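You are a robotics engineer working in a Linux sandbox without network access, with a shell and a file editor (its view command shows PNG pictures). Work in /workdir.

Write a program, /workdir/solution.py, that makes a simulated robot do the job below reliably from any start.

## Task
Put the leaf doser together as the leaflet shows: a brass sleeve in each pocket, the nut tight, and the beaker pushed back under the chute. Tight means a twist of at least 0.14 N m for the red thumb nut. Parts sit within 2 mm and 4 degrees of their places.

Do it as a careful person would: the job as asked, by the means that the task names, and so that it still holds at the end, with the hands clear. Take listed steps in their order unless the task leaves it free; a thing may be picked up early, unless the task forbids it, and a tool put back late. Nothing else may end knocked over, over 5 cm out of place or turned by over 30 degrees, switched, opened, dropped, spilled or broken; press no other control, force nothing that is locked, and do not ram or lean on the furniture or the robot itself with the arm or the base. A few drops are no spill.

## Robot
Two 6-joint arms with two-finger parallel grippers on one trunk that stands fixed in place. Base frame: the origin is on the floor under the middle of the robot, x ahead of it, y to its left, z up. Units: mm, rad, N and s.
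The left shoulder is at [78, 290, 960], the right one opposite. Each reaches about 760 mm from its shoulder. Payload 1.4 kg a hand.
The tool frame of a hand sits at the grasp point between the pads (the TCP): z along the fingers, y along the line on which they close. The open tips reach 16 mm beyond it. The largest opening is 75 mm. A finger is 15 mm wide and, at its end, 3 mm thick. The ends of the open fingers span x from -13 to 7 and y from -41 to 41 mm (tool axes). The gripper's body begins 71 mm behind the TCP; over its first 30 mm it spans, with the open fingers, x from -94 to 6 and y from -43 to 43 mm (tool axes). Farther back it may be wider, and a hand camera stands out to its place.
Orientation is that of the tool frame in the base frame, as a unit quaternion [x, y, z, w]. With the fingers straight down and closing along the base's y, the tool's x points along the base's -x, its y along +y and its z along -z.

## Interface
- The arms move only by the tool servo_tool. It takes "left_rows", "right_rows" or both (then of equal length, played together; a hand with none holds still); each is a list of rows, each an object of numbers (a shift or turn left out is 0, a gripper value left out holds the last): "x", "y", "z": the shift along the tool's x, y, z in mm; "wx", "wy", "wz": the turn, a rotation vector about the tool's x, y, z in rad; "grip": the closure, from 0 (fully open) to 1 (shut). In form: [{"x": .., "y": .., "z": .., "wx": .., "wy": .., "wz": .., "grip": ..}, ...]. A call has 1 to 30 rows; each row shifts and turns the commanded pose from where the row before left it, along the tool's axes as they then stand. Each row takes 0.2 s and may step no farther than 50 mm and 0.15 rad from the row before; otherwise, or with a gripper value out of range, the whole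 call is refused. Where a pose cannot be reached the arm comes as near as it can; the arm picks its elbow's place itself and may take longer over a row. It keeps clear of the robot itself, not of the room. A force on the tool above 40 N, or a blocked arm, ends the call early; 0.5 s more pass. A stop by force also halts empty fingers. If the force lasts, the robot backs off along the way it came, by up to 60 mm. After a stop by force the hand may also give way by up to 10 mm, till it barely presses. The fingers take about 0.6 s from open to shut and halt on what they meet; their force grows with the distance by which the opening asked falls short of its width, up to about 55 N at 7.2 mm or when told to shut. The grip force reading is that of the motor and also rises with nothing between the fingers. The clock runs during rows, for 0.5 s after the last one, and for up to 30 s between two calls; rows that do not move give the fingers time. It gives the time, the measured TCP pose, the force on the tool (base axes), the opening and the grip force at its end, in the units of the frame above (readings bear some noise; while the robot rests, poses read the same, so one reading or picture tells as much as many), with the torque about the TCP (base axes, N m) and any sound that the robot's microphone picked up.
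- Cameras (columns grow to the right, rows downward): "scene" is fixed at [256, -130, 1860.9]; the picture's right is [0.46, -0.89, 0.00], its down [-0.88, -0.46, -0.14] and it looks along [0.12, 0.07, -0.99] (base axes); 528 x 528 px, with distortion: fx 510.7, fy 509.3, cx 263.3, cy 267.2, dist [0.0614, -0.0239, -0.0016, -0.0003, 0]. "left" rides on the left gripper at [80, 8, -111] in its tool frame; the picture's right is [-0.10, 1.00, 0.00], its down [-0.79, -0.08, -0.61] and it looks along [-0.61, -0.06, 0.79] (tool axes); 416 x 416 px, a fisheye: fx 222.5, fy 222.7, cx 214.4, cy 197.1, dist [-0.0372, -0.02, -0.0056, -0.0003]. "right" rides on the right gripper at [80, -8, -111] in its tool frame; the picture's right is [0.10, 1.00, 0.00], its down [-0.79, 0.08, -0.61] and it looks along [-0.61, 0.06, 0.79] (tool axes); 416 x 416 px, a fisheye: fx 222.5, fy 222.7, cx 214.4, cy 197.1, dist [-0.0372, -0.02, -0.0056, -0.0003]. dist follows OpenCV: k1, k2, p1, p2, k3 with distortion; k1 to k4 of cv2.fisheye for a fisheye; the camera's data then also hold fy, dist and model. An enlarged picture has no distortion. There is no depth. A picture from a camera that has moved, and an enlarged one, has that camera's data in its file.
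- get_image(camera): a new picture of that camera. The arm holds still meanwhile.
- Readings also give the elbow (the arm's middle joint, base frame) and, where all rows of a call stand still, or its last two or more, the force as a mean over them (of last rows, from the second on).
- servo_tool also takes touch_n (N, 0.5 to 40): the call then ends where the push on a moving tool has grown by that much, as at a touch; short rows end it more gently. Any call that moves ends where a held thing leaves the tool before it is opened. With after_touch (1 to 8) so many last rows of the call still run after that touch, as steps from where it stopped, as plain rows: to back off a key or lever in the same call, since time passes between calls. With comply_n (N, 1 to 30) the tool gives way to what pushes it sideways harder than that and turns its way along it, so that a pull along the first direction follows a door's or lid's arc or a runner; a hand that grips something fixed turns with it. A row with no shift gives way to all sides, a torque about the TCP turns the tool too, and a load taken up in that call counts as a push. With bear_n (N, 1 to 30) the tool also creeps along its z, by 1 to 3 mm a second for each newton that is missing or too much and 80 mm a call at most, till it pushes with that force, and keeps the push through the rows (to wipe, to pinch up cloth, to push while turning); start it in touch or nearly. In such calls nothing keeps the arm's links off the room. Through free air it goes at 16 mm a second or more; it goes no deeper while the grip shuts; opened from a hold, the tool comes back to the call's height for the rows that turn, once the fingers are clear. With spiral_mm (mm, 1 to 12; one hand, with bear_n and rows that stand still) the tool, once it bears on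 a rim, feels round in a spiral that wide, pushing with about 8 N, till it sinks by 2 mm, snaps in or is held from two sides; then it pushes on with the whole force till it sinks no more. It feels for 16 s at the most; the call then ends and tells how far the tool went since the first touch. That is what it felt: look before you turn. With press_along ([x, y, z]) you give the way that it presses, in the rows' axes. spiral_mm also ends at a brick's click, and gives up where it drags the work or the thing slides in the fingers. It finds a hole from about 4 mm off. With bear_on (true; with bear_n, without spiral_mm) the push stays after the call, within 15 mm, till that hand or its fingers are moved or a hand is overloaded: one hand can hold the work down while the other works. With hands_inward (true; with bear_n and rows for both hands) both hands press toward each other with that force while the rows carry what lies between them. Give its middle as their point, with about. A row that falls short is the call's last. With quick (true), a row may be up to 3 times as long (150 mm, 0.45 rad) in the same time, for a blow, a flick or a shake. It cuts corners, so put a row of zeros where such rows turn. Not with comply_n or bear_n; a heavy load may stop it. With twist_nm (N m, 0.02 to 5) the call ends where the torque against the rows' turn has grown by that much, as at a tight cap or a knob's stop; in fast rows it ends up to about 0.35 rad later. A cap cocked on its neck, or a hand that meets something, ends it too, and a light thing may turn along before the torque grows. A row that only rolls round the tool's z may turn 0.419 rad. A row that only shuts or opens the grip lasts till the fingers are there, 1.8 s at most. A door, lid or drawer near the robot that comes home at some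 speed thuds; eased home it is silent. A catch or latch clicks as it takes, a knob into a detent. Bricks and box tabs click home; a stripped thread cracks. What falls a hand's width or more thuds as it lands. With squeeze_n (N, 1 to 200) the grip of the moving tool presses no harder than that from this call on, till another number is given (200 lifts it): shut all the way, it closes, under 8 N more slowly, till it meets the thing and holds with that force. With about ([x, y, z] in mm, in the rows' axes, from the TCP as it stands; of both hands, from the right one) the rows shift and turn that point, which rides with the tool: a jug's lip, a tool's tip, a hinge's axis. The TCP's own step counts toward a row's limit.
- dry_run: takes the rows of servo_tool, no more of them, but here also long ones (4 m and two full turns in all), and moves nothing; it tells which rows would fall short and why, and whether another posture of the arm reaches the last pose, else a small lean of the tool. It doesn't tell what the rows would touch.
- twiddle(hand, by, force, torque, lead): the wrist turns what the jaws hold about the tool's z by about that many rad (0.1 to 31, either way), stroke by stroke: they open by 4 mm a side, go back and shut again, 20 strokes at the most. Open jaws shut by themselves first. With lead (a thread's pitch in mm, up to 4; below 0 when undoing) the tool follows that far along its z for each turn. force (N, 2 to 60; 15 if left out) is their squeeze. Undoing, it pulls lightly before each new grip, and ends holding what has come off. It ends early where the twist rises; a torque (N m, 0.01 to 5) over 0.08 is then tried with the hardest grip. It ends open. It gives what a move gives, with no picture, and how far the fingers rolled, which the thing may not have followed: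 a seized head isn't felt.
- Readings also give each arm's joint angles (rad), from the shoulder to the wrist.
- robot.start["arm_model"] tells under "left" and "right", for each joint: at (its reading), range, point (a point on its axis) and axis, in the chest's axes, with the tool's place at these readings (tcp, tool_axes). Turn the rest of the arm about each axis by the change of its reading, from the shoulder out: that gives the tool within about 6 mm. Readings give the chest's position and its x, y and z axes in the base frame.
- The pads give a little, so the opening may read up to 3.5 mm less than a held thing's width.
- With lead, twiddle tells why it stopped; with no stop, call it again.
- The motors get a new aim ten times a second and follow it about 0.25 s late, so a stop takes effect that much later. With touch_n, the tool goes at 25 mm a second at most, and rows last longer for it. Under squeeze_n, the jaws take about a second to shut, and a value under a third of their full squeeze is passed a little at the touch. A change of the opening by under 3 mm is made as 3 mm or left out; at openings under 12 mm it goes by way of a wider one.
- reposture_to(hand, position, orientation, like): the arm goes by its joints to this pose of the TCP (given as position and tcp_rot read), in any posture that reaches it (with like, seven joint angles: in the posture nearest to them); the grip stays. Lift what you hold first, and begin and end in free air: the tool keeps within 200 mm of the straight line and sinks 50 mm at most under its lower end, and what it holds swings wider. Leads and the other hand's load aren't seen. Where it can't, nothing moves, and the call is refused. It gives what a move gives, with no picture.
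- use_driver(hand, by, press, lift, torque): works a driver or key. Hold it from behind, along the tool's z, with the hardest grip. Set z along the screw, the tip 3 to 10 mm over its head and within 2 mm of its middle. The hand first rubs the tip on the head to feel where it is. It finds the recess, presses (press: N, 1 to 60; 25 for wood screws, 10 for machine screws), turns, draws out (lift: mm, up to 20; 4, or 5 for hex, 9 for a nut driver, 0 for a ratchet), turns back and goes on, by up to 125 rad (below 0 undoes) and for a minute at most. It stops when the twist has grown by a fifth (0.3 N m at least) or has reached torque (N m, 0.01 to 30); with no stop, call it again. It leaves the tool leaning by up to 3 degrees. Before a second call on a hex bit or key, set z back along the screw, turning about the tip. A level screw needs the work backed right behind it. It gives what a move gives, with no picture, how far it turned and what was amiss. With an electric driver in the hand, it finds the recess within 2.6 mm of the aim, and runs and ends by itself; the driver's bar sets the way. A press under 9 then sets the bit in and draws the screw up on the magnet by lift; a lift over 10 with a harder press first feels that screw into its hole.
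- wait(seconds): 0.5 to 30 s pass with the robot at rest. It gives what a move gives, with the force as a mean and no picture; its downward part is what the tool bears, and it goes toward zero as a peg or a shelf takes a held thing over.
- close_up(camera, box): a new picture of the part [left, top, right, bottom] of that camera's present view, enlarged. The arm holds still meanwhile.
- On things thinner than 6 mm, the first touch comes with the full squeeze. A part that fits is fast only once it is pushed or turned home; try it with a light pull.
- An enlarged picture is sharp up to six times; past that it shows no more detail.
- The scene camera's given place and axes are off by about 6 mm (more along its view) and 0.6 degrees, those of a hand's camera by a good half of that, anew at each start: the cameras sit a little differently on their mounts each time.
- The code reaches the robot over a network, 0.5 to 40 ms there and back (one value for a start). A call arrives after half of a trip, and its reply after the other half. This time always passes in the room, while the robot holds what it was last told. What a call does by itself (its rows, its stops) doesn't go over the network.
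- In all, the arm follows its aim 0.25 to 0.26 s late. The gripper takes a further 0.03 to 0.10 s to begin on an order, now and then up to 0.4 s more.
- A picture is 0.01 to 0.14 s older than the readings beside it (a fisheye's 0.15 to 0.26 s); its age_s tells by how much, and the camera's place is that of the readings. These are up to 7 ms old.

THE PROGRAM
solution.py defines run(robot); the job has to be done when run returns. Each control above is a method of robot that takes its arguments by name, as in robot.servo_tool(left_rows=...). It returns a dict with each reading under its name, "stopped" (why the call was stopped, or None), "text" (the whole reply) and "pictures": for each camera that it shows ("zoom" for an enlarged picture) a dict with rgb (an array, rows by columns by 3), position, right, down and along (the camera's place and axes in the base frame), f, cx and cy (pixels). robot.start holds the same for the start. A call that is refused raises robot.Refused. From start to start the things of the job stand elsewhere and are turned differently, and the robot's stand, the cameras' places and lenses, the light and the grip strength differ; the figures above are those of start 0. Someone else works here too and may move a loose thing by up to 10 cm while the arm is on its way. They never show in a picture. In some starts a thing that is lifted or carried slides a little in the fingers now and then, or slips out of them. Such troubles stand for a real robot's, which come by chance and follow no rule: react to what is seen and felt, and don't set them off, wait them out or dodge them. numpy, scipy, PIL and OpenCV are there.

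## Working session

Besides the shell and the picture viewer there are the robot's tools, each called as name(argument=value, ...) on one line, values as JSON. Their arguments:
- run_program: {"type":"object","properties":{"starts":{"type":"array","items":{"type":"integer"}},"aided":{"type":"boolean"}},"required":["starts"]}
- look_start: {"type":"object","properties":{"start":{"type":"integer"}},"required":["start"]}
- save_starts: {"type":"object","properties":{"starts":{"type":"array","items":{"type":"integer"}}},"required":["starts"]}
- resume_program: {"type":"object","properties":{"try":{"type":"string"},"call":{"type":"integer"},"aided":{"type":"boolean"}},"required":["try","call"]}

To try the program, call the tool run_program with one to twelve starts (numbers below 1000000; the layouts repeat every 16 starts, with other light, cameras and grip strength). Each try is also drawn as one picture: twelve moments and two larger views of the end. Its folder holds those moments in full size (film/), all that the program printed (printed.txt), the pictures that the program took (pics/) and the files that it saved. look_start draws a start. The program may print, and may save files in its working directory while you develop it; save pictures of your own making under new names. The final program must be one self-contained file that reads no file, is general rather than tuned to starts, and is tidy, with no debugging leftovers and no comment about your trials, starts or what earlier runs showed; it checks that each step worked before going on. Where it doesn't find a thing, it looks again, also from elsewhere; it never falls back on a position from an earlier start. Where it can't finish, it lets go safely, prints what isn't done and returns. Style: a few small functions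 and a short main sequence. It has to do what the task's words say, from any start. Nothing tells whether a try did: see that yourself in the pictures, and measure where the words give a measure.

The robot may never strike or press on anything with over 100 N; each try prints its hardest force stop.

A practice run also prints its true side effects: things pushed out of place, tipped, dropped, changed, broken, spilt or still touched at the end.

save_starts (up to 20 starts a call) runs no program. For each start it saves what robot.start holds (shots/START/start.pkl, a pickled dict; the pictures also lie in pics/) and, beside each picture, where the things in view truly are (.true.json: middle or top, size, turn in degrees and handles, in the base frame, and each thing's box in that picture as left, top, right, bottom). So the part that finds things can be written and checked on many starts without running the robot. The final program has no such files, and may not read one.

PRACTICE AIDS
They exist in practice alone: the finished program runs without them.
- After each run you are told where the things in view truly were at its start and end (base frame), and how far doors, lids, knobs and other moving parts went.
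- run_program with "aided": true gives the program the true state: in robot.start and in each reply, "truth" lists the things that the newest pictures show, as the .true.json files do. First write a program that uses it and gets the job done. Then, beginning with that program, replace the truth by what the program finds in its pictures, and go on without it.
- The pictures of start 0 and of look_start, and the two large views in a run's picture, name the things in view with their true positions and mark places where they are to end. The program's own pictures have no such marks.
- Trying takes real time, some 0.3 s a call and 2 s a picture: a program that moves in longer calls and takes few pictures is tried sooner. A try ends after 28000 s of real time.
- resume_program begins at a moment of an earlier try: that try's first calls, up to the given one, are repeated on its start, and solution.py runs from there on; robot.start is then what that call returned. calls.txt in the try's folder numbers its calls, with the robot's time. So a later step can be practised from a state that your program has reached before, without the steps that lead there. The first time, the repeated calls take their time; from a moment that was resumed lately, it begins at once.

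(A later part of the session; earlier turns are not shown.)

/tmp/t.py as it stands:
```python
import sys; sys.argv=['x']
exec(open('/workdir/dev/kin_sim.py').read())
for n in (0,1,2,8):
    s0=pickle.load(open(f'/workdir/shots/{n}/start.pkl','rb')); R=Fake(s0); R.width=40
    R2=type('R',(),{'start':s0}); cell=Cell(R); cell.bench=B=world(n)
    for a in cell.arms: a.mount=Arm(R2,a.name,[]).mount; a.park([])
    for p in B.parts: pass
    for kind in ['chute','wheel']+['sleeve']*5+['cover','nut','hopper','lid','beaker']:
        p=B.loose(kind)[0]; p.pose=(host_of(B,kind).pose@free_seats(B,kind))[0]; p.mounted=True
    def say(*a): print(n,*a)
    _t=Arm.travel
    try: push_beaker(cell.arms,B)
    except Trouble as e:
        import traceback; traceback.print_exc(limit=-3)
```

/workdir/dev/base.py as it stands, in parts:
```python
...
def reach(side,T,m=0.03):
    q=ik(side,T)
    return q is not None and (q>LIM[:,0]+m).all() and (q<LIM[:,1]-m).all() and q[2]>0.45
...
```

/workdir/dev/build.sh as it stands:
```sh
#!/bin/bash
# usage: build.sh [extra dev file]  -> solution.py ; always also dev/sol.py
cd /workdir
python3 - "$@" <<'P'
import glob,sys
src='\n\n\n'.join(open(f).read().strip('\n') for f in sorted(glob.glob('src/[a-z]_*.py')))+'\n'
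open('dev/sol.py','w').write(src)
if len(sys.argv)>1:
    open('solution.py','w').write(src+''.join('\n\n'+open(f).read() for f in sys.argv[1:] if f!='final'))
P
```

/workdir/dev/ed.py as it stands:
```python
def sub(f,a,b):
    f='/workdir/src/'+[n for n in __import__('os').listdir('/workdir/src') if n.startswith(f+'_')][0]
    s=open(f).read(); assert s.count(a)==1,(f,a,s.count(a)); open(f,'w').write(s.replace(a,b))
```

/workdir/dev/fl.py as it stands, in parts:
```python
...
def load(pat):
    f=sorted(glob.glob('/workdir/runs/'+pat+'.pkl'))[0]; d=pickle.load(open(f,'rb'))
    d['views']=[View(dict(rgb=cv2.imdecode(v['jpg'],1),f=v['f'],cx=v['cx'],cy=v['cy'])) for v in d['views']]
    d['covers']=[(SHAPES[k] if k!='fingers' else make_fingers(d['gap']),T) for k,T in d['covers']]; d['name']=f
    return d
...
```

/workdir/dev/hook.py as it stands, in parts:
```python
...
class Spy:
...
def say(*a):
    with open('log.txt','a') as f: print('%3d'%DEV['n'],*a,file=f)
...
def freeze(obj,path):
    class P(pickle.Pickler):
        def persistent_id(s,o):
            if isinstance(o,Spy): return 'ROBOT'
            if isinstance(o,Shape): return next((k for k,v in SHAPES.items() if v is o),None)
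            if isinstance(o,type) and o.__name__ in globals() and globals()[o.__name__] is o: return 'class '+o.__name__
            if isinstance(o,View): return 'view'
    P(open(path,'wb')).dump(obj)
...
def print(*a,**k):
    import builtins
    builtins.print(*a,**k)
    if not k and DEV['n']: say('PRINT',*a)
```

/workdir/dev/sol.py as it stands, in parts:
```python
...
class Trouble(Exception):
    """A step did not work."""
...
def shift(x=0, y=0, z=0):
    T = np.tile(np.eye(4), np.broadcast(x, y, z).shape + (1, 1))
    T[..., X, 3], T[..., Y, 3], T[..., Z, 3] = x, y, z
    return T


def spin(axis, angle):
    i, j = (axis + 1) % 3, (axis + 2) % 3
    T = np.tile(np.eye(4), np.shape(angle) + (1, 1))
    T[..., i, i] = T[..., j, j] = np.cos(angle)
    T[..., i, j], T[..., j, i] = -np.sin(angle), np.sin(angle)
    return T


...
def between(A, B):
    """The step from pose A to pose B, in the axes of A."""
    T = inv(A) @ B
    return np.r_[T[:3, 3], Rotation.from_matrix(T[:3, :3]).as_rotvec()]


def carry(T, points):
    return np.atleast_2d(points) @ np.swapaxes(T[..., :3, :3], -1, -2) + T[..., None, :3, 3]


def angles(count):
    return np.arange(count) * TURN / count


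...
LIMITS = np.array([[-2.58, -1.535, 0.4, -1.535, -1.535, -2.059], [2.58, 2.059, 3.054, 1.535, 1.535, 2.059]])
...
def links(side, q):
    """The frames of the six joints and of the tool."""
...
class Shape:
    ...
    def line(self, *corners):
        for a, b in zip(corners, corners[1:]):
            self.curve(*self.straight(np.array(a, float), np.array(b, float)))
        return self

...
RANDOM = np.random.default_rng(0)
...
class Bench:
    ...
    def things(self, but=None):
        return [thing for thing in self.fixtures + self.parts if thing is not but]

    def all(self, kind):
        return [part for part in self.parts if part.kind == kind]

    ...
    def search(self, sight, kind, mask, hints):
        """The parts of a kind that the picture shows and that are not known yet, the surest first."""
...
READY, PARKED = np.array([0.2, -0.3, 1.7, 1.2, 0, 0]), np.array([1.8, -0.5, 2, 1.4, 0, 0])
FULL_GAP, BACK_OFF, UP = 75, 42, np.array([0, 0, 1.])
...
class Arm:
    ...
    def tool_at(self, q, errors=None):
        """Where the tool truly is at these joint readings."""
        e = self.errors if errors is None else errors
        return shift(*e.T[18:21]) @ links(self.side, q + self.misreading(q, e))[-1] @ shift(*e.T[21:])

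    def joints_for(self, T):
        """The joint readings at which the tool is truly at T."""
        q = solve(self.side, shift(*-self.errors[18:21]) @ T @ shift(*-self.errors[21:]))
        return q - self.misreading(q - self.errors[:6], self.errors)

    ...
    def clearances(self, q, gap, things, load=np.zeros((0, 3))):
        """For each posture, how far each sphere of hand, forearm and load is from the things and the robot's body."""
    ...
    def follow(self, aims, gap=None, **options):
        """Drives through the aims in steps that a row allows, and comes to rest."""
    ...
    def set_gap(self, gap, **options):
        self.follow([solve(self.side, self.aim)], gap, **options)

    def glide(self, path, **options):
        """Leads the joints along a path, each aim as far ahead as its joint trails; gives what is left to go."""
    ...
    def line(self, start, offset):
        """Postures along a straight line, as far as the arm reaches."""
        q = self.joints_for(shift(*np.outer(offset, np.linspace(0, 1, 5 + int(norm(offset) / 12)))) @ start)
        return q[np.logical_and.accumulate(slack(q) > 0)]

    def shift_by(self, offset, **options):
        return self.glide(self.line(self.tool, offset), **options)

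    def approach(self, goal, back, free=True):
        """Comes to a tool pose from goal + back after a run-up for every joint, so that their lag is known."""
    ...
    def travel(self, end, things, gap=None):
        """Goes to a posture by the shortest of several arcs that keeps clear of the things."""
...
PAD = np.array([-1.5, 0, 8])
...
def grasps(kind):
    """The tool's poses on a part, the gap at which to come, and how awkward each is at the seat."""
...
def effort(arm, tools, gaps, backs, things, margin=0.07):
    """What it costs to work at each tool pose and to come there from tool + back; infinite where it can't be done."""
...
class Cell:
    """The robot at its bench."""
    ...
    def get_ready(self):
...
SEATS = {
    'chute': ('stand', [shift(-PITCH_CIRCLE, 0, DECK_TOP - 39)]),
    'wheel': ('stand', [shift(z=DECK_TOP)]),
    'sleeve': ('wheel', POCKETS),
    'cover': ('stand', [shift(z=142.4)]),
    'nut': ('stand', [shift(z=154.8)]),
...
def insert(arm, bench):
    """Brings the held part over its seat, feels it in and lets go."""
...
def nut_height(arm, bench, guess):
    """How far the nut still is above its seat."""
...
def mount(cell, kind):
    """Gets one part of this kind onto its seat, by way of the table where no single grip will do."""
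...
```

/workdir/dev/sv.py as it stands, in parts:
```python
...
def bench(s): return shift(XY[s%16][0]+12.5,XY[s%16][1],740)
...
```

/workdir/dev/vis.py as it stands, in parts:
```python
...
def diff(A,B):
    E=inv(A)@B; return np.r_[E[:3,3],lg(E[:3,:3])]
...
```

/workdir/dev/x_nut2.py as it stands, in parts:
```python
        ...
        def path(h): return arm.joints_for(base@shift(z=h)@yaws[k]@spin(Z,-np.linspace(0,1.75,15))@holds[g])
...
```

```bash
cd /workdir; python3 - <<'P'
import sys; sys.path.insert(0,'dev')
from ed import sub
sub('h',"costs + 0.02 * norm","costs + 0.1 * norm")
sub('e',"""        best = (np.inf, None)
        for out, into in product((0, 0.12, 0.3, 0.55, 1), repeat=2):
            corners = np.array([self.q, self.q, end, end])
            corners[1:3, 1:4] += [[out], [into]] * (READY[1:4] - corners[1:3, 1:4])
            q = np.vstack([np.linspace(a, b, 2 + int(abs(b - a).max() / 0.04)) for a, b in zip(corners, corners[1:])])
            room = self.clearances(q, max(self.gap, gap or 0), [t for t in things if t is not self.held], load).min(1)
            steps = abs(np.diff(q, axis=0)).max(1)
            tight = min(8, room[0], room[-1]) - room.min()
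            if tight < 1 or room.min() > 0:
                cost = steps @ (1 + ((40 - room[1:]).clip(0) / 12) ** 2) + 5 * tight
                best = min(best, (cost, corners[1:]), key=lambda pair: pair[0])
        if best[1] is None:
            raise Trouble('no free way')
        self.follow(best[1], gap)
""","""        things = [thing for thing in things if thing is not self.held]

        def cost(corners):
            q = np.vstack([np.linspace(a, b, 2 + int(abs(b - a).max() / 0.04)) for a, b in zip(corners, corners[1:])])
            room = self.clearances(q, max(self.gap, gap or 0), things, load).min(1)
            tight = min(8, room[0], room[-1]) - room.min()
            if tight > 1 and room.min() < 0:
                return np.inf
            return abs(np.diff(q, axis=0)).max(1) @ (1 + ((40 - room[1:]).clip(0) / 12) ** 2) + 5 * tight
        shares = np.array(list(product((0, 0.12, 0.3, 0.55, 1), repeat=2)))[..., None]
        for scatter in (0, 0.1, 0.2, 0.2, 0.3, 0.3, 0.4, 0.4):
            arcs = np.tile([self.q, self.q, end, end], (len(shares), 1, 1))
            arcs[:, 1:3, 1:4] += shares * (READY[1:4] - arcs[:, 1:3, 1:4])
            arcs[:, 1:3] = np.clip(RANDOM.normal(arcs[:, 1:3], scatter), LIMITS[0] + 0.02, LIMITS[1] - 0.02)
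            costs = [cost(arc) for arc in arcs]
            if min(costs) < np.inf:
                return self.follow(arcs[np.argmin(costs), 1:], gap)
        raise Trouble('no free way')
""")
P
dev/build.sh; python3 /tmp/t.py
```

```text
0 push 1 27 0.4991991797019245
0 pushed [8.  0.8 3.9] 0
0 END [0. 0. 0. 0. 0. 0.]
1 push 0 15 0.5091877066554735
1 pushed [ 7.9 -0.8  4. ] 0
1 END [0. 0. 0. 0. 0. 0.]
2 push 1 27 0.5419006441462157
2 pushed [8.  0.8 4. ] 0
2 END [0. 0. 0. 0. 0. 0.]
8 push 1 27 0.5212754089656324
8 pushed [7.9 0.8 4. ] 0
8 END [0. 0. 0. 0. 0. 0.]
```

```bash
cd /workdir; cat > dev/x_nut.py <<'P'
def tighten(arms, bench):
    (nut,), holds, seat, yaws = bench.all('nut'), grasps('nut')[0], bench.pose @ SEATS['nut'][1][0], -angles(36)
    tools = (seat @ shift(z=-7) @ spin(Z, yaws) @ holds[:, None]).reshape(-1, 4, 4)
    costs = np.array([effort(arm, tools, 46, 14 * UP, bench.things(nut)) for arm in arms]).reshape(2, -1, 36)
    a, g, k = np.unravel_index(sum(np.roll(costs, -i, 2) for i in range(8)).argmin(), costs.shape)
    arm, height = arms[a], 7
    say('ARM',arm.name,np.degrees(np.arccos(-holds[g][2,2])))
    def stroke(rows):
        return arm.joints_for(shift(z=height - 3.5) @ seat @ spin(Z, yaws[k] - np.linspace(0, 1.22, rows)) @ holds[g])
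    def truth():
        T=arm.robot.log[-1][3].get('truth',[]); T=T['things'] if isinstance(T,dict) else T
        return {t['name'].split()[-1]:t for t in T}
    arm.travel(arm.line(arm.tool_at(stroke(2)[0]), 30 * UP)[-1], bench.things(), 46)
    height = nut_height(arm, bench, height); say(truth().get('nut'))
    arm.approach(arm.tool_at(stroke(2)[0]), 30 * UP, free=False)
    twists=[.2,.2,.2,.3,.3,.3,.3,.45,.45,.45,.7,.7]; last=0; firm=False
    for count in range(60):
        firm = firm or height < 0.6
        tw=twists.pop(0) if firm else .45
        arm.set_gap(0, squeeze_n=200 if firm else 30); r0=arm.reply; T0=arm.tool
        arm.glide(stroke(27 if firm else 10), twist_nm=tw); r1=arm.reply; T1=arm.tool; lag=T1[:3,:3]@between(links(arm.side,arm.q)[-1],arm.aim)[3:]; st=arm.stopped
        arm.set_gap(46); r2=arm.reply
        arm.glide(stroke(10)[norm(stroke(10) - arm.q, axis=1).argmin()::-1])
        look=count % 4 == 0 or height < 1.5
        height = nut_height(arm, bench, height - 0.2) if look else height - 0.24
        t=truth() if look else {}; y=t.get('nut',{}).get('yaw',last); n=arm.name
        say('NUT',count,'h %.2f'%height,'tw',tw,'dyaw %.0f'%((y-last+180)%360-180),'hand %.0f'%np.degrees((T0[:3,:3]@between(T0,T1)[3:])[2]),(st or '')[8:18],'Mz',r0[n+'_torque'][2],r1[n+'_torque'][2],r2[n+'_torque'][2],'F',r1[n+'_contact_force'],'gap',r0[n+'_finger_gap'],r1[n+'_finger_gap'],'gf',r1[n+'_gripper_force'],'lag %.3f'%lag[2],t.get('nut',{}).get('centre'),[t.get(k,{}).get('yaw') for k in ('cover','stand')],carry(inv(nut.pose) @ arm.tool, PAD)[0],[l for l in r1['text'].split('\n') if 'sound' in l or 'heard' in l]); last=y
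        if not twists: return arm.shift_by(BACK_OFF * UP)
def run(robot):
    robot=Spy(robot)
    try:
        cell=Cell(robot); cell.get_ready(); pickle.dump(robot.start,open('start.pkl','wb'))
        for kind in ('wheel','cover','nut'): mount(cell,kind)
        freeze((cell,9),'state%d.pkl'%robot.n)
        tighten(cell.arms,cell.bench)
    finally:
        pickle.dump(robot.log,open('log.pkl','wb'))
P
dev/build.sh dev/hook.py dev/x_nut.py
```

```text
(no output)
```

run_program(starts=[39,0,5,2], aided=true)

```text
start 39: the program crashed; ended at 782 s after 264 calls; force stops 0; side effects: none; picture: runs/028_start39/film.png
truly, at the start (base frame, mm): copper chute middle [350.0, 49.0, 744.0], turned 82.0 degrees; dosing wheel middle [550.0, 140.0, 761.0], turned -90.0 degrees; brass dosing sleeve middle [355.0, 161.0, 745.0], turned 86.0 degrees; brass dosing sleeve middle [431.0, 339.0, 745.0], turned -62.0 degrees; brass dosing sleeve middle [445.0, 221.0, 755.0], turned -135.0 degrees; brass dosing sleeve middle [522.0, 277.0, 755.0], turned -38.0 degrees; brass dosing sleeve middle [629.0, 241.0, 755.0], turned 156.0 degrees; wheel cover middle [595.0, -227.0, 754.0], turned 176.0 degrees; steel hopper middle [616.0, -377.0, 797.0], turned -61.0 degrees; hopper lid middle [410.0, -380.0, 754.0], turned -111.0 degrees; catch beaker middle [407.0, -276.0, 761.0], turned -31.0 degrees; red thumb nut middle [351.0, -154.0, 745.0], turned 86.0 degrees; doser stand middle [505.0, -60.0, 824.0], turned -90.0 degrees; doser board middle [515.0, -60.0, 745.0], turned -90.0 degrees
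truly, at the end (base frame, mm): copper chute middle [350.0, 49.0, 744.0], turned 82.0 degrees; dosing wheel middle [517.0, -60.0, 873.0], turned -90.0 degrees; brass dosing sleeve middle [355.0, 161.0, 745.0], turned 86.0 degrees; brass dosing sleeve middle [431.0, 339.0, 745.0], turned -62.0 degrees; brass dosing sleeve middle [445.0, 221.0, 755.0], turned -135.0 degrees; brass dosing sleeve middle [522.0, 277.0, 755.0], turned -38.0 degrees; brass dosing sleeve middle [629.0, 241.0, 755.0], turned 156.0 degrees; wheel cover middle [529.0, -59.0, 896.0], turned -91.0 degrees; steel hopper middle [616.0, -377.0, 797.0], turned -61.0 degrees; hopper lid middle [410.0, -380.0, 754.0], turned -111.0 degrees; catch beaker middle [407.0, -276.0, 761.0], turned -31.0 degrees; red thumb nut middle [517.0, -60.0, 911.0], turned -104.0 degrees; doser stand middle [504.0, -60.0, 824.0], turned -90.0 degrees; doser board middle [515.0, -60.0, 745.0], turned -90.0 degrees; leaf doser leaflet middle [838.0, -56.0, 863.0], turned -92.0 degrees
Traceback (most recent call last):
  File "solution.py", line 1610, in run
    tighten(cell.arms,cell.bench)
    ~~~~~~~^^^^^^^^^^^^^^^^^^^^^^
  File "solution.py", line 1597, in tighten
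    arm.set_gap(46); r2=arm.reply
    ~~~~~~~~~~~^^^^
  File "solution.py", line 893, in set_gap
    self.follow([solve(self.side, self.aim)], gap, **options)
    ~~~~~~~~~~~^^^^^^^^^^^^^^^^^^^^^^^^^^^^^^^^^^^^^^^^^^^^^^
  File "solution.py", line 888, in follow
    self.drive(np.array(rows + rows[-1:] * 2), gap, **options)
    ~~~~~~~~~~^^^^^^^^^^^^^^^^^^^^^^^^^^^^^^^^^^^^^^^^^^^^^^^^
  File "solution.py", line 875, in drive
    raise Trouble(reply['stopped'] or 'the arm fell short')
<run_path>.Trouble: the arm fell short

start 0: the program ran to its end; ended at 854 s after 297 calls; force stops 0; side effects: none; picture: runs/028_start0/film.png
truly, at the start (base frame, mm): copper chute middle [358.0, 109.0, 759.0], turned 41.0 degrees; dosing wheel middle [484.0, 178.0, 761.0], turned -101.0 degrees; brass dosing sleeve middle [378.0, 206.0, 755.0], turned -168.0 degrees; brass dosing sleeve middle [419.0, 281.0, 755.0], turned 20.0 degrees; brass dosing sleeve middle [553.0, 381.0, 745.0], turned -97.0 degrees; brass dosing sleeve middle [455.0, 366.0, 745.0], turned -5.0 degrees; brass dosing sleeve middle [603.0, 239.0, 749.0], turned 157.0 degrees; wheel cover middle [497.0, -182.0, 754.0], turned -98.0 degrees; steel hopper middle [530.0, -333.0, 797.0], turned -66.0 degrees; hopper lid middle [400.0, -335.0, 754.0], turned -176.0 degrees; catch beaker middle [371.0, -210.0, 761.0], turned -90.0 degrees; red thumb nut middle [375.0, -135.0, 756.0], turned -90.0 degrees; doser stand middle [455.0, -10.0, 824.0], turned -90.0 degrees; doser board middle [465.0, -10.0, 745.0], turned -90.0 degrees
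truly, at the end (base frame, mm): copper chute middle [358.0, 109.0, 759.0], turned 41.0 degrees; dosing wheel middle [468.0, -10.0, 873.0], turned -161.0 degrees; brass dosing sleeve middle [378.0, 206.0, 755.0], turned -168.0 degrees; brass dosing sleeve middle [419.0, 281.0, 755.0], turned 20.0 degrees; brass dosing sleeve middle [553.0, 381.0, 745.0], turned -97.0 degrees; brass dosing sleeve middle [455.0, 366.0, 745.0], turned -5.0 degrees; brass dosing sleeve middle [603.0, 239.0, 749.0], turned 157.0 degrees; wheel cover middle [479.0, -9.0, 896.0], turned -91.0 degrees; steel hopper middle [530.0, -333.0, 797.0], turned -66.0 degrees; hopper lid middle [400.0, -335.0, 754.0], turned -176.0 degrees; catch beaker middle [371.0, -210.0, 761.0], turned -90.0 degrees; red thumb nut middle [467.0, -10.0, 911.0], turned -127.0 degrees; doser stand middle [454.0, -10.0, 824.0], turned -90.0 degrees; doser board middle [465.0, -10.0, 745.0], turned -90.0 degrees; leaf doser leaflet middle [810.0, 41.0, 863.0], turned -71.0 degrees
wheel: the wheel is not in the fingers; trying again

start 5: the program ran to its end; ended at 858 s after 296 calls; force stops 0; side effects: none; picture: runs/028_start5/film.png
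truly, at the start (base frame, mm): copper chute middle [490.0, 75.0, 759.0], turned -90.0 degrees; dosing wheel middle [600.0, 140.0, 761.0], turned -90.0 degrees; brass dosing sleeve middle [412.0, 76.0, 744.0], turned -93.0 degrees; brass dosing sleeve middle [461.0, 206.0, 755.0], turned 67.0 degrees; brass dosing sleeve middle [512.0, 248.0, 755.0], turned 111.0 degrees; brass dosing sleeve middle [571.0, 321.0, 745.0], turned 37.0 degrees; brass dosing sleeve middle [721.0, 269.0, 744.0], turned -84.0 degrees; wheel cover middle [597.0, -232.0, 754.0], turned -98.0 degrees; steel hopper middle [633.0, -399.0, 797.0], turned -5.0 degrees; hopper lid middle [478.0, -425.0, 753.0], turned 120.0 degrees; catch beaker middle [434.0, -287.0, 758.0], turned 27.0 degrees; red thumb nut middle [475.0, -185.0, 756.0], turned -90.0 degrees
truly, at the end (base frame, mm): copper chute middle [491.0, 75.0, 759.0], turned -90.0 degrees; dosing wheel middle [568.0, -60.0, 873.0], turned -163.0 degrees; brass dosing sleeve middle [412.0, 76.0, 744.0], turned -93.0 degrees; brass dosing sleeve middle [462.0, 206.0, 755.0], turned 67.0 degrees; brass dosing sleeve middle [513.0, 248.0, 755.0], turned 111.0 degrees; brass dosing sleeve middle [571.0, 321.0, 745.0], turned 37.0 degrees; brass dosing sleeve middle [721.0, 269.0, 744.0], turned -84.0 degrees; wheel cover middle [580.0, -59.0, 896.0], turned -91.0 degrees; steel hopper middle [633.0, -399.0, 797.0], turned -5.0 degrees; hopper lid middle [478.0, -427.0, 753.0], turned 119.0 degrees; catch beaker middle [432.0, -286.0, 757.0], turned 27.0 degrees; red thumb nut middle [568.0, -60.0, 911.0], turned -71.0 degrees; doser stand middle [555.0, -60.0, 824.0], turned -90.0 degrees; doser board middle [565.0, -60.0, 745.0],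 turned -90.0 degrees; leaf doser leaflet middle [877.0, -159.0, 863.0], turned -98.0 degrees

start 2: the program ran to its end; ended at 971 s after 350 calls; force stops 0; side effects: none; picture: runs/028_start2/film.png
truly, at the start (base frame, mm): copper chute middle [390.0, 225.0, 759.0], turned -90.0 degrees; dosing wheel middle [499.0, 262.0, 761.0], turned -73.0 degrees; brass dosing sleeve middle [377.0, 310.0, 755.0], turned 40.0 degrees; brass dosing sleeve middle [396.0, 396.0, 755.0], turned 35.0 degrees; brass dosing sleeve middle [603.0, 397.0, 745.0], turned 81.0 degrees; brass dosing sleeve middle [510.0, 474.0, 745.0], turned -165.0 degrees; brass dosing sleeve middle [434.0, 484.0, 744.0], turned 178.0 degrees; wheel cover middle [540.0, -109.0, 754.0], turned -114.0 degrees; steel hopper middle [533.0, -324.0, 762.0], turned 9.0 degrees; hopper lid middle [336.0, -261.0, 752.0], turned -132.0 degrees; catch beaker middle [334.0, -92.0, 758.0], turned 52.0 degrees; red thumb nut middle [408.0, -120.0, 756.0], turned -53.0 degrees; doser stand middle [455.0, 90.0, 824.0], turned -90.0 degrees; doser board middle [465.0, 90.0, 745.0], turned -90.0 degrees
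truly, at the end (base frame, mm): copper chute middle [390.0, 225.0, 759.0], turned -90.0 degrees; dosing wheel middle [468.0, 91.0, 873.0], turned -89.0 degrees; brass dosing sleeve middle [377.0, 310.0, 755.0], turned 40.0 degrees; brass dosing sleeve middle [396.0, 396.0, 755.0], turned 35.0 degrees; brass dosing sleeve middle [603.0, 397.0, 745.0], turned 81.0 degrees; brass dosing sleeve middle [510.0, 474.0, 745.0], turned -165.0 degrees; brass dosing sleeve middle [434.0, 484.0, 744.0], turned 178.0 degrees; wheel cover middle [480.0, 91.0, 896.0], turned -92.0 degrees; steel hopper middle [533.0, -324.0, 762.0], turned 9.0 degrees; hopper lid middle [333.0, -261.0, 752.0], turned -133.0 degrees; catch beaker middle [332.0, -92.0, 757.0], turned 52.0 degrees; red thumb nut middle [467.0, 90.0, 911.0], turned -44.0 degrees; doser stand middle [455.0, 90.0, 824.0], turned -90.0 degrees; doser board middle [465.0, 90.0, 745.0], turned -90.0 degrees; leaf doser leaflet middle [806.0, 71.0, 863.0], turned -81.0 degrees
cover: the cover does not go in; trying again
```

```bash
cd /workdir; for r in 39 0 5 2; do echo == $r; grep -E 'ARM|NUT|name' runs/028_start$r/log.txt | awk '$2!="NUT" || $3>=26 || $3%4==0' | cut -c1-230; done; python3 - <<'P'
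import pickle,glob,re
for f in sorted(glob.glob('/workdir/runs/028*/log.pkl')):
    L=pickle.load(open(f,'rb'))
    for n,name,kw,r in L:
        m=re.search(r'\n([^\n]*out of reach[^\n]*)',r.get('text',''))
        if m: print(f.split('/')[-2],n,m.group(1)[:200],r['right_joint angles'])
P
```

```text
== 39
103 ARM right 59.99999999999999
108 {'name': 'red thumb nut', 'centre': [517.0, -60.0, 919.0], 'size': [31.0, 31.0, 32.0], 'yaw': -104.0, 'tilt': 0, 'foot_top_z': [903.0, 935.0]}
114 NUT 0 h 7.26 tw 0.45 dyaw -173 hand -70  Mz -0.03 0.06 0.02 F [-2.6, -3.0, 0.0] gap 29.8 29.8 gf 29.1 lag -0.007 [517.0, -60.0, 918.0] [-91.0, -90.0] [-1.6  1.9 23.4] []
131 NUT 4 h 6.34 tw 0.45 dyaw 81 hand -70  Mz -0.05 0.04 0.03 F [-2.1, -3.7, -0.4] gap 29.2 29.2 gf 28.9 lag -0.011 [517.0, -60.0, 917.0] [-91.0, -90.0] [-1.  -0.2 21.3] []
148 NUT 8 h 5.44 tw 0.45 dyaw 84 hand -69  Mz -0.06 0.09 0.01 F [-5.3, -4.0, 0.2] gap 29.3 29.2 gf 28.6 lag -0.016 [517.0, -60.0, 917.0] [-91.0, -90.0] [-0.5  1.2 21.9] []
165 NUT 12 h 4.53 tw 0.45 dyaw 83 hand -69  Mz -0.04 0.05 0.05 F [-2.0, -3.0, -0.2] gap 29.8 29.8 gf 28.3 lag -0.012 [517.0, -60.0, 916.0] [-91.0, -90.0] [-1.6 -0.  22.3] []
182 NUT 16 h 3.45 tw 0.45 dyaw 83 hand -69  Mz -0.08 0.05 0.01 F [-2.6, -3.1, -0.2] gap 29.8 29.8 gf 29.2 lag -0.010 [517.0, -60.0, 915.0] [-91.0, -90.0] [-0.   0.1 23.8] []
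199 NUT 20 h 2.53 tw 0.45 dyaw 79 hand -69  Mz -0.06 0.05 0.0 F [-4.1, -3.3, -0.8] gap 29.0 29.0 gf 30.0 lag -0.007 [517.0, -60.0, 914.0] [-91.0, -90.0] [-1.   0.  22.6] []
216 NUT 24 h 1.53 tw 0.45 dyaw 80 hand -70  Mz -0.04 0.07 -0.01 F [-3.8, -3.7, -0.5] gap 29.6 29.6 gf 28.8 lag -0.002 [517.0, -60.0, 913.0] [-91.0, -90.0] [-1.   0.3 22. ] []
225 NUT 26 h 0.94 tw 0.45 dyaw -140 hand -69  Mz -0.04 0.09 0.0 F [-3.2, -2.3, -0.4] gap 29.2 29.2 gf 28.4 lag -0.009 [517.0, -60.0, 912.0] [-91.0, -90.0] [-0.5 -0.1 24. ] []
230 NUT 27 h 0.67 tw 0.45 dyaw -69 hand -69  Mz -0.08 0.01 0.02 F [-3.2, -2.4, 0.5] gap 29.6 29.6 gf 29.2 lag -0.005 [517.0, -60.0, 912.0] [-91.0, -90.0] [-1.   0.1 22.1] []
235 NUT 28 h 0.50 tw 0.45 dyaw -70 hand -69  Mz -0.05 0.1 0.01 F [-3.3, -4.0, -0.2] gap 29.8 29.8 gf 25.4 lag -0.003 [517.0, -60.0, 912.0] [-91.0, -90.0] [-0.8  0.3 22. ] []
240 NUT 29 h 0.43 tw 0.2 dyaw -13 hand -13 in row 7 ( Mz -0.06 0.01 -0.05 F [2.2, 0.4, -1.5] gap 28.8 28.8 gf 59.6 lag 0.000 [517.0, -60.0, 912.0] [-91.0, -90.0] [-0.8  1.7 23.2] []
245 NUT 30 h 0.25 tw 0.2 dyaw -69 hand -69  Mz -0.05 0.1 0.05 F [-2.3, -2.5, 0.1] gap 29.5 29.4 gf 60.2 lag -0.019 [517.0, -60.0, 911.0] [-91.0, -90.0] [-1.1  1.3 23. ] []
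250 NUT 31 h 0.18 tw 0.2 dyaw -6 hand -5 in row 4 ( Mz -0.01 0.06 -0.05 F [1.1, -0.5, -1.9] gap 29.4 29.4 gf 60.1 lag -0.000 [517.0, -60.0, 911.0] [-91.0, -90.0] [-0.2  1.5 25.6] []
255 NUT 32 h 0.19 tw 0.3 dyaw -32 hand -32 in row 14  Mz -0.06 0.02 0.01 F [0.3, -0.3, 0.1] gap 28.8 28.8 gf 59.7 lag -0.000 [517.0, -60.0, 911.0] [-91.0, -90.0] [-0.7  1.4 21.7] []
260 NUT 33 h 0.09 tw 0.3 dyaw -22 hand -21 in row 11  Mz -0.09 0.02 0.04 F [-1.1, -0.2, 0.9] gap 28.7 28.7 gf 59.5 lag 0.000 [517.0, -60.0, 911.0] [-91.0, -90.0] [-0.4 -0.  23.5] []
== 0
107 ARM right 59.99999999999999
109 {'name': 'red thumb nut', 'centre': [467.0, -10.0, 919.0], 'size': [31.0, 31.0, 32.0], 'yaw': -127.0, 'tilt': 0, 'foot_top_z': [903.0, 935.0]}
115 NUT 0 h 7.18 tw 0.45 dyaw 163 hand -70  Mz -0.04 0.05 -0.01 F [-1.4, -4.1, 0.2] gap 29.8 29.8 gf 26.3 lag -0.003 [467.0, -10.0, 918.0] [-91.0, -90.0] [ 1.2 -0.5 23.5] []
132 NUT 4 h 6.28 tw 0.45 dyaw 83 hand -70  Mz -0.02 0.06 0.03 F [-2.7, -3.0, 0.6] gap 29.8 29.8 gf 26.5 lag -0.008 [467.0, -10.0, 917.0] [-91.0, -90.0] [ 0.5 -0.3 25. ] []
149 NUT 8 h 5.32 tw 0.45 dyaw 81 hand -70  Mz 0.01 0.06 0.03 F [-1.8, -3.7, 0.0] gap 29.0 29.0 gf 26.4 lag -0.017 [467.0, -10.0, 917.0] [-91.0, -90.0] [ 0.2 -0.5 24.6] []
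166 NUT 12 h 4.40 tw 0.45 dyaw 82 hand -70  Mz -0.03 -0.01 0.06 F [-0.7, -3.0, -0.7] gap 29.5 29.5 gf 26.8 lag -0.013 [467.0, -10.0, 916.0] [-91.0, -90.0] [-0.2  0.3 24.7] []
183 NUT 16 h 3.45 tw 0.45 dyaw 84 hand -70  Mz -0.07 0.0 0.02 F [-2.0, -2.4, 0.2] gap 29.8 29.8 gf 27.0 lag -0.011 [467.0, -10.0, 915.0] [-91.0, -90.0] [-0.2  0.4 24. ] []
200 NUT 20 h 2.55 tw 0.45 dyaw 82 hand -70  Mz -0.05 0.03 0.04 F [-0.6, -2.9, 0.4] gap 29.8 29.8 gf 26.5 lag -0.009 [467.0, -10.0, 914.0] [-91.0, -90.0] [ 0.4 -0.7 23.2] []
217 NUT 24 h 1.57 tw 0.45 dyaw 82 hand -69  Mz -0.07 0.01 0.0 F [-3.4, -3.1, 0.7] gap 29.3 29.0 gf 26.1 lag -0.015 [467.0, -10.0, 913.0] [-91.0, -90.0] [ 0.3 -0.5 25.1] []
226 NUT 26 h 1.04 tw 0.45 dyaw -137 hand -70  Mz -0.05 0.03 0.03 F [-2.5, -4.2, 1.4] gap 29.8 29.8 gf 26.5 lag -0.007 [467.0, -10.0, 912.0] [-91.0, -90.0] [ 0.6  0.2 25. ] []
231 NUT 27 h 0.69 tw 0.45 dyaw -71 hand -70  Mz -0.06 0.05 0.05 F [-2.2, -3.1, -0.3] gap 29.3 29.3 gf 27.3 lag -0.009 [467.0, -10.0, 912.0] [-91.0, -90.0] [ 0.   0.1 24.1] []
236 NUT 28 h 0.45 tw 0.45 dyaw -68 hand -69  Mz -0.08 0.02 0.03 F [-1.9, -2.7, 0.6] gap 29.5 29.3 gf 25.2 lag -0.015 [467.0, -10.0, 912.0] [-91.0, -90.0] [ 1.  -0.6 24.6] []
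241 NUT 29 h 0.21 tw 0.2 dyaw -70 hand -69  Mz -0.04 0.03 0.04 F [-1.7, -3.5, 0.3] gap 29.5 29.5 gf 54.5 lag -0.018 [467.0, -10.0, 911.0] [-91.0, -90.0] [ 0.9 -0.2 24.6] []
246 NUT 30 h 0.10 tw 0.2 dyaw -71 hand -70  Mz 0.0 0.23 0.0 F [-1.7, -4.1, 1.3] gap 29.3 29.0 gf 55.0 lag -0.016 [467.0, -10.0, 911.0] [-91.0, -90.0] [ 0.7  0.1 24.5] []
251 NUT 31 h 0.09 tw 0.2 dyaw -6 hand -7 in row 5 ( Mz -0.27 -0.16 -0.02 F [-0.1, 0.1, 0.3] gap 29.0 28.8 gf 54.7 lag -0.000 [467.0, -10.0, 911.0] [-91.0, -90.0] [ 0.7 -0.4 27. ] []
256 NUT 32 h 0.00 tw 0.3 dyaw -1 hand -10 in row 7 ( Mz -0.15 -0.09 -0.07 F [0.6, -0.1, -1.2] gap 29.5 28.8 gf 55.0 lag 0.000 [467.0, -10.0, 911.0] [-91.0, -90.0] [ 0.6 -0.9 24.6] []
261 NUT 33 h -0.01 tw 0.3 dyaw 1 hand -12 in row 8 ( Mz -0.07 -0.07 -0.02 F [2.1, 0.9, -2.0] gap 29.5 28.8 gf 55.7 lag -0.000 [467.0, -10.0, 911.0] [-91.0, -90.0] [-0.7  0.4 23.8] []
266 NUT 34 h 0.02 tw 0.3 dyaw -1 hand -69  Mz -0.22 0.18 0.02 F [-0.1, -3.3, 0.1] gap 29.5 28.8 gf 55.1 lag -0.013 [467.0, -10.0, 911.0] [-91.0, -90.0] [ 0.3 -0.2 24. ] []
271 NUT 35 h 0.12 tw 0.3 dyaw 0 hand -70  Mz -0.16 0.22 -0.01 F [0.6, -3.3, -0.5] gap 29.5 28.8 gf 51.7 lag -0.006 [467.0, -10.0, 911.0] [-91.0, -90.0] [-0.6  0.6 26. ] []
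276 NUT 36 h 0.06 tw 0.45 dyaw 0 hand -69  Mz -0.2 0.27 0.06 F [0.1, -3.9, 0.3] gap 29.5 28.8 gf 55.3 lag -0.013 [467.0, -10.0, 911.0] [-91.0, -90.0] [ 0.3 -0.6 25. ] []
281 NUT 37 h 0.06 tw 0.45 dyaw 0 hand -70  Mz -0.21 0.34 0.0 F [0.5, -4.2, 0.3] gap 29.5 28.8 gf 52.2 lag -0.007 [467.0, -10.0, 911.0] [-91.0, -90.0] [ 0.4  0.6 25.1] []
286 NUT 38 h -0.01 tw 0.45 dyaw 0 hand -69  Mz -0.05 0.24 0.02 F [-0.9, -4.0, 0.5] gap 29.5 28.8 gf 54.7 lag -0.008 [467.0, -10.0, 911.0] [-91.0, -90.0] [-0.5 -0.6 24. ] []
291 NUT 39 h -0.01 tw 0.7 dyaw 0 hand -68  Mz -0.04 0.14 0.0 F [-3.8, -4.5, 1.1] gap 29.5 28.6 gf 55.1 lag -0.028 [467.0, -10.0, 911.0] [-91.0, -90.0] [-0.5  0.4 24.7] []
296 NUT 40 h 0.02 tw 0.7 dyaw 0 hand -70  Mz -0.11 0.29 0.04 F [0.3, -4.3, -0.1] gap 29.5 28.8 gf 55.1 lag -0.005 [467.0, -10.0, 911.0] [-91.0, -90.0] [-0.3  0.4 24.2] []
== 5
101 ARM right 59.99999999999999
103 {'name': 'red thumb nut', 'centre': [567.0, -60.0, 919.0], 'size': [31.0, 31.0, 32.0], 'yaw': -71.0, 'tilt': 0, 'foot_top_z': [903.0, 935.0]}
109 NUT 0 h 7.28 tw 0.45 dyaw -141 hand -71  Mz 0.01 0.05 0.02 F [-5.4, -4.2, -0.7] gap 29.9 29.9 gf 25.9 lag 0.000 [567.0, -60.0, 918.0] [-91.0, -90.0] [ 0.7  0.1 23.4] []
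126 NUT 4 h 6.36 tw 0.45 dyaw 83 hand -70  Mz -0.07 -0.01 -0.02 F [-3.5, -3.1, 0.1] gap 29.5 29.3 gf 28.3 lag -0.010 [567.0, -60.0, 917.0] [-91.0, -90.0] [-0.1 -0.4 22.1] []
143 NUT 8 h 5.38 tw 0.45 dyaw 84 hand -70  Mz -0.02 0.03 0.03 F [-3.7, -3.4, -0.7] gap 29.0 29.0 gf 28.2 lag -0.013 [567.0, -60.0, 917.0] [-91.0, -90.0] [-0.7 -0.1 22.4] []
160 NUT 12 h 4.40 tw 0.45 dyaw 83 hand -70  Mz -0.02 0.05 0.05 F [-2.6, -3.3, -0.7] gap 29.5 29.5 gf 28.5 lag -0.014 [567.0, -60.0, 916.0] [-91.0, -90.0] [-0.4 -1.1 23.7] []
177 NUT 16 h 3.52 tw 0.45 dyaw 82 hand -70  Mz -0.06 0.08 0.06 F [-3.5, -3.0, -0.2] gap 29.9 29.9 gf 27.9 lag -0.014 [567.0, -60.0, 915.0] [-91.0, -90.0] [-0.5 -0.  22.4] []
194 NUT 20 h 2.56 tw 0.45 dyaw 84 hand -70  Mz -0.01 0.1 0.02 F [-4.4, -2.5, 0.7] gap 29.5 29.5 gf 27.0 lag -0.013 [567.0, -60.0, 914.0] [-91.0, -90.0] [ 0.5 -1.5 23.5] []
211 NUT 24 h 1.59 tw 0.45 dyaw 83 hand -70  Mz -0.04 0.08 0.03 F [-4.0, -2.8, 0.5] gap 29.0 29.0 gf 28.3 lag -0.017 [567.0, -60.0, 913.0] [-91.0, -90.0] [ 0.5 -0.6 23.2] []
220 NUT 26 h 1.11 tw 0.45 dyaw -138 hand -70  Mz -0.06 0.07 0.03 F [-4.8, -4.0, 0.1] gap 29.9 29.9 gf 28.3 lag -0.014 [567.0, -60.0, 912.0] [-91.0, -90.0] [-0.6  0.6 23.9] []
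225 NUT 27 h 0.89 tw 0.45 dyaw -70 hand -70  Mz 0.0 0.06 -0.03 F [-2.9, -3.3, 0.2] gap 29.3 29.2 gf 28.2 lag -0.013 [567.0, -60.0, 912.0] [-91.0, -90.0] [ 0.4 -0.1 23.8] []
230 NUT 28 h 0.61 tw 0.45 dyaw -69 hand -70  Mz -0.07 0.02 0.04 F [-3.3, -3.8, -0.2] gap 29.5 29.3 gf 27.1 lag -0.013 [567.0, -60.0, 912.0] [-91.0, -90.0] [-0.3  0.7 22.7] []
235 NUT 29 h 0.29 tw 0.45 dyaw -69 hand -70  Mz -0.03 0.04 0.02 F [-3.8, -2.8, 0.5] gap 29.9 29.9 gf 28.0 lag -0.016 [567.0, -60.0, 911.0] [-91.0, -90.0] [ 0.1  0.5 22.7] []
240 NUT 30 h 0.18 tw 0.2 dyaw -71 hand -70  Mz -0.04 0.19 0.05 F [-4.3, -3.1, 1.1] gap 29.2 29.0 gf 58.6 lag -0.021 [567.0, -60.0, 911.0] [-91.0, -90.0] [-0.1 -0.2 20.9] []
245 NUT 31 h 0.16 tw 0.2 dyaw -12 hand -15 in row 8 ( Mz -0.2 -0.1 0.03 F [1.0, 0.2, -1.9] gap 29.2 28.8 gf 58.1 lag -0.000 [567.0, -60.0, 911.0] [-91.0, -90.0] [-0.  -0.1 21.2] []
250 NUT 32 h 0.07 tw 0.2 dyaw 1 hand -16 in row 10  Mz 0.0 0.02 0.0 F [2.2, 1.9, -1.8] gap 29.5 28.8 gf 53.4 lag 0.000 [567.0, -60.0, 911.0] [-91.0, -90.0] [ 0.4 -0.9 23.2] []
255 NUT 33 h 0.09 tw 0.3 dyaw -1 hand -69  Mz -0.05 0.43 0.05 F [-6.4, -5.0, 1.9] gap 29.5 27.7 gf 48.1 lag -0.020 [567.0, -60.0, 911.0] [-91.0, -90.0] [-0.6 -0.9 22.1] []
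260 NUT 34 h 0.08 tw 0.3 dyaw 0 hand -68  Mz -0.06 0.49 0.06 F [-8.0, -5.3, 1.6] gap 29.5 27.5 gf 58.0 lag -0.029 [568.0, -60.0, 911.0] [-91.0, -90.0] [-0.2 -1.3 21.6] []
265 NUT 35 h 0.07 tw 0.3 dyaw 0 hand -69  Mz -0.12 0.44 0.05 F [-0.5, -3.5, 0.2] gap 29.5 29.2 gf 58.2 lag -0.013 [568.0, -60.0, 911.0] [-91.0, -90.0] [-0.1 -0.4 22. ] []
270 NUT 36 h 0.04 tw 0.3 dyaw 0 hand -68  Mz 0.01 0.52 0.07 F [-7.3, -5.2, 1.7] gap 29.5 27.7 gf 58.3 lag -0.028 [568.0, -60.0, 911.0] [-91.0, -90.0] [ 0.2 -0.6 22.8] []
275 NUT 37 h 0.11 tw 0.45 dyaw 0 hand -69  Mz -0.06 0.34 0.08 F [-3.1, -3.2, -0.3] gap 29.5 29.3 gf 57.7 lag -0.022 [568.0, -60.0, 911.0] [-91.0, -90.0] [-0.7 -0.3 21.8] []
280 NUT 38 h 0.12 tw 0.45 dyaw 0 hand -69  Mz -0.01 0.37 0.03 F [-2.5, -4.4, -0.8] gap 29.5 29.2 gf 57.8 lag -0.020 [568.0, -60.0, 911.0] [-91.0, -90.0] [ 0.1 -1.2 21.9] []
285 NUT 39 h 0.09 tw 0.45 dyaw 0 hand -68  Mz -0.02 0.46 0.04 F [-0.5, -4.9, 0.1] gap 29.5 29.3 gf 58.2 lag -0.026 [568.0, -60.0, 911.0] [-91.0, -90.0] [-0.5  0.1 22.8] []
290 NUT 40 h 0.12 tw 0.7 dyaw 0 hand -68  Mz -0.02 0.58 0.07 F [-0.2, -4.9, 0.1] gap 29.5 29.3 gf 57.5 lag -0.026 [568.0, -60.0, 911.0] [-91.0, -90.0] [ 0.1 -1.4 22.1] []
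295 NUT 41 h 0.08 tw 0.7 dyaw 0 hand -69  Mz -0.07 0.46 0.04 F [0.1, -3.6, 0.4] gap 29.5 29.3 gf 57.5 lag -0.017 [568.0, -60.0, 911.0] [-91.0, -90.0] [-0.4  0.3 23.2] []
== 2
159 ARM left 50.00000000000001
161 {'name': 'red thumb nut', 'centre': [467.0, 90.0, 919.0], 'size': [31.0, 31.0, 32.0], 'yaw': -43.0, 'tilt': 0, 'foot_top_z': [903.0, 935.0]}
167 NUT 0 h 7.17 tw 0.45 dyaw -113 hand -70  Mz 0.04 0.04 -0.03 F [-4.7, 0.5, 0.1] gap 29.8 29.8 gf 26.5 lag -0.004 [467.0, 90.0, 918.0] [-92.0, -90.0] [ 1.1  1.  24.2] []
184 NUT 4 h 6.26 tw 0.45 dyaw 80 hand -69  Mz -0.02 0.1 0.05 F [-3.2, 1.3, 0.8] gap 29.2 29.2 gf 26.1 lag -0.015 [467.0, 90.0, 917.0] [-92.0, -90.0] [-0.   0.8 24.7] []
201 NUT 8 h 5.25 tw 0.45 dyaw 82 hand -70  Mz -0.02 0.04 0.05 F [-3.7, -0.3, -1.1] gap 29.4 29.4 gf 26.7 lag -0.010 [467.0, 90.0, 917.0] [-92.0, -90.0] [ 0.9  0.7 24.6] []
218 NUT 12 h 4.25 tw 0.45 dyaw 81 hand -69  Mz -0.03 0.08 0.04 F [-3.1, 0.9, -0.1] gap 29.8 29.8 gf 27.5 lag -0.016 [467.0, 90.0, 916.0] [-92.0, -90.0] [ 0.4  0.9 25. ] []
235 NUT 16 h 3.31 tw 0.45 dyaw 83 hand -70  Mz 0.0 0.09 0.08 F [-3.5, -0.6, -1.5] gap 29.6 29.6 gf 27.1 lag -0.014 [467.0, 90.0, 915.0] [-92.0, -90.0] [ 0.3  0.5 24.4] []
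252 NUT 20 h 2.35 tw 0.45 dyaw 81 hand -70  Mz -0.03 0.1 0.0 F [-3.5, 0.6, -0.8] gap 29.2 29.0 gf 27.4 lag -0.010 [467.0, 90.0, 914.0] [-92.0, -90.0] [-0.7  0.9 23.5] []
269 NUT 24 h 1.33 tw 0.45 dyaw 79 hand -70  Mz -0.02 0.06 0.02 F [-4.4, -0.1, -0.5] gap 29.8 29.8 gf 27.2 lag -0.004 [467.0, 90.0, 913.0] [-92.0, -90.0] [ 0.3  0.5 23.9] []
279 NUT 26 h 0.81 tw 0.45 dyaw -69 hand -70  Mz -0.07 0.02 0.06 F [-3.3, 0.8, -1.4] gap 29.2 29.2 gf 27.0 lag -0.011 [467.0, 90.0, 912.0] [-92.0, -90.0] [-0.6  1.1 24.2] []
284 NUT 27 h 0.62 tw 0.45 dyaw -69 hand -70  Mz -0.03 0.07 0.02 F [-5.1, 2.0, 0.1] gap 29.8 29.8 gf 26.9 lag -0.008 [467.0, 90.0, 912.0] [-92.0, -90.0] [-0.3  1.4 24.5] []
289 NUT 28 h 0.42 tw 0.45 dyaw -71 hand -70  Mz -0.03 0.09 0.04 F [-3.3, 0.7, -0.3] gap 29.6 29.6 gf 26.3 lag -0.012 [468.0, 90.0, 912.0] [-92.0, -90.0] [-0.5  1.5 24.1] []
294 NUT 29 h 0.42 tw 0.2 dyaw -6 hand -6 in row 4 ( Mz -0.04 0.0 -0.04 F [-0.1, 0.0, -0.8] gap 28.8 28.8 gf 56.2 lag 0.000 [468.0, 90.0, 912.0] [-92.0, -90.0] [-0.2  1.5 27.9] []
299 NUT 30 h 0.27 tw 0.2 dyaw -69 hand -69  Mz -0.03 0.04 0.03 F [-2.5, 0.2, -0.2] gap 29.2 29.2 gf 55.4 lag -0.027 [468.0, 90.0, 911.0] [-92.0, -90.0] [-0.2  2.3 25.4] []
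304 NUT 31 h 0.13 tw 0.2 dyaw -31 hand -30 in row 13  Mz -0.03 -0.01 -0.02 F [-1.1, 0.5, 0.5] gap 29.6 29.6 gf 55.9 lag 0.000 [468.0, 90.0, 911.0] [-92.0, -90.0] [-0.2  1.3 26. ] []
309 NUT 32 h 0.02 tw 0.3 dyaw -29 hand -30 in row 15  Mz -0.05 -0.03 -0.07 F [2.0, 0.7, -2.6] gap 29.4 29.6 gf 56.2 lag -0.000 [467.0, 90.0, 911.0] [-92.0, -90.0] [ 0.3  1.5 25.8] []
314 NUT 33 h 0.01 tw 0.3 dyaw -1 hand -1 in row 3 ( Mz -0.09 -0.15 -0.04 F [-0.7, 1.9, -2.5] gap 29.6 29.6 gf 56.0 lag -0.000 [467.0, 90.0, 911.0] [-92.0, -90.0] [-0.4  0.7 25.9] []
319 NUT 34 h -0.00 tw 0.3 dyaw 0 hand -2 in row 4 ( Mz -0.02 -0.15 -0.02 F [-1.3, 2.5, -1.8] gap 29.6 29.6 gf 55.9 lag -0.000 [467.0, 90.0, 911.0] [-92.0, -90.0] [ 0.3  0.7 25.9] []
324 NUT 35 h 0.03 tw 0.3 dyaw 0 hand -1 in row 3 ( Mz 0.0 -0.07 0.03 F [-2.3, 2.2, -2.6] gap 29.6 29.6 gf 56.2 lag -0.000 [467.0, 90.0, 911.0] [-92.0, -90.0] [-0.7  1.4 24.8] []
329 NUT 36 h -0.01 tw 0.45 dyaw 0 hand -19 in row 10  Mz -0.09 -0.07 0.03 F [2.7, -0.4, -1.9] gap 29.6 28.8 gf 51.8 lag 0.000 [467.0, 90.0, 911.0] [-92.0, -90.0] [ 0.3  0.9 25.2] []
334 NUT 37 h 0.03 tw 0.45 dyaw 0 hand -67  Mz 0.0 0.77 0.09 F [-2.9, -3.1, -0.4] gap 29.6 29.2 gf 56.2 lag -0.048 [467.0, 90.0, 911.0] [-92.0, -90.0] [-0.1  1.4 26.4] []
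339 NUT 38 h 0.04 tw 0.45 dyaw 0 hand -67  Mz -0.14 0.71 0.07 F [-3.0, -2.7, -0.5] gap 29.6 29.2 gf 55.9 lag -0.047 [467.0, 90.0, 911.0] [-92.0, -90.0] [-0.3  0.4 24.9] []
344 NUT 39 h 0.06 tw 0.7 dyaw 0 hand -67  Mz 0.0 0.74 0.07 F [-3.1, -2.8, -0.2] gap 29.6 29.2 gf 54.5 lag -0.047 [467.0, 90.0, 911.0] [-92.0, -90.0] [ 0.   1.  25.1] []
349 NUT 40 h 0.00 tw 0.7 dyaw -1 hand -67  Mz -0.2 0.7 0.07 F [-2.0, -3.0, -0.7] gap 29.6 29.2 gf 55.4 lag -0.047 [467.0, 90.0, 911.0] [-92.0, -90.0] [-0.8  0.9 25.4] []
028_start39 263 right hand out of reach, approached as far as the arm can: row 1 (row 1: the arm can't take that pose from this posture; short by 0.0 mm and 0.052 rad) [0.691, 0.532, 0.0, 1.616, 0.319, 2.353, 0.674]
```

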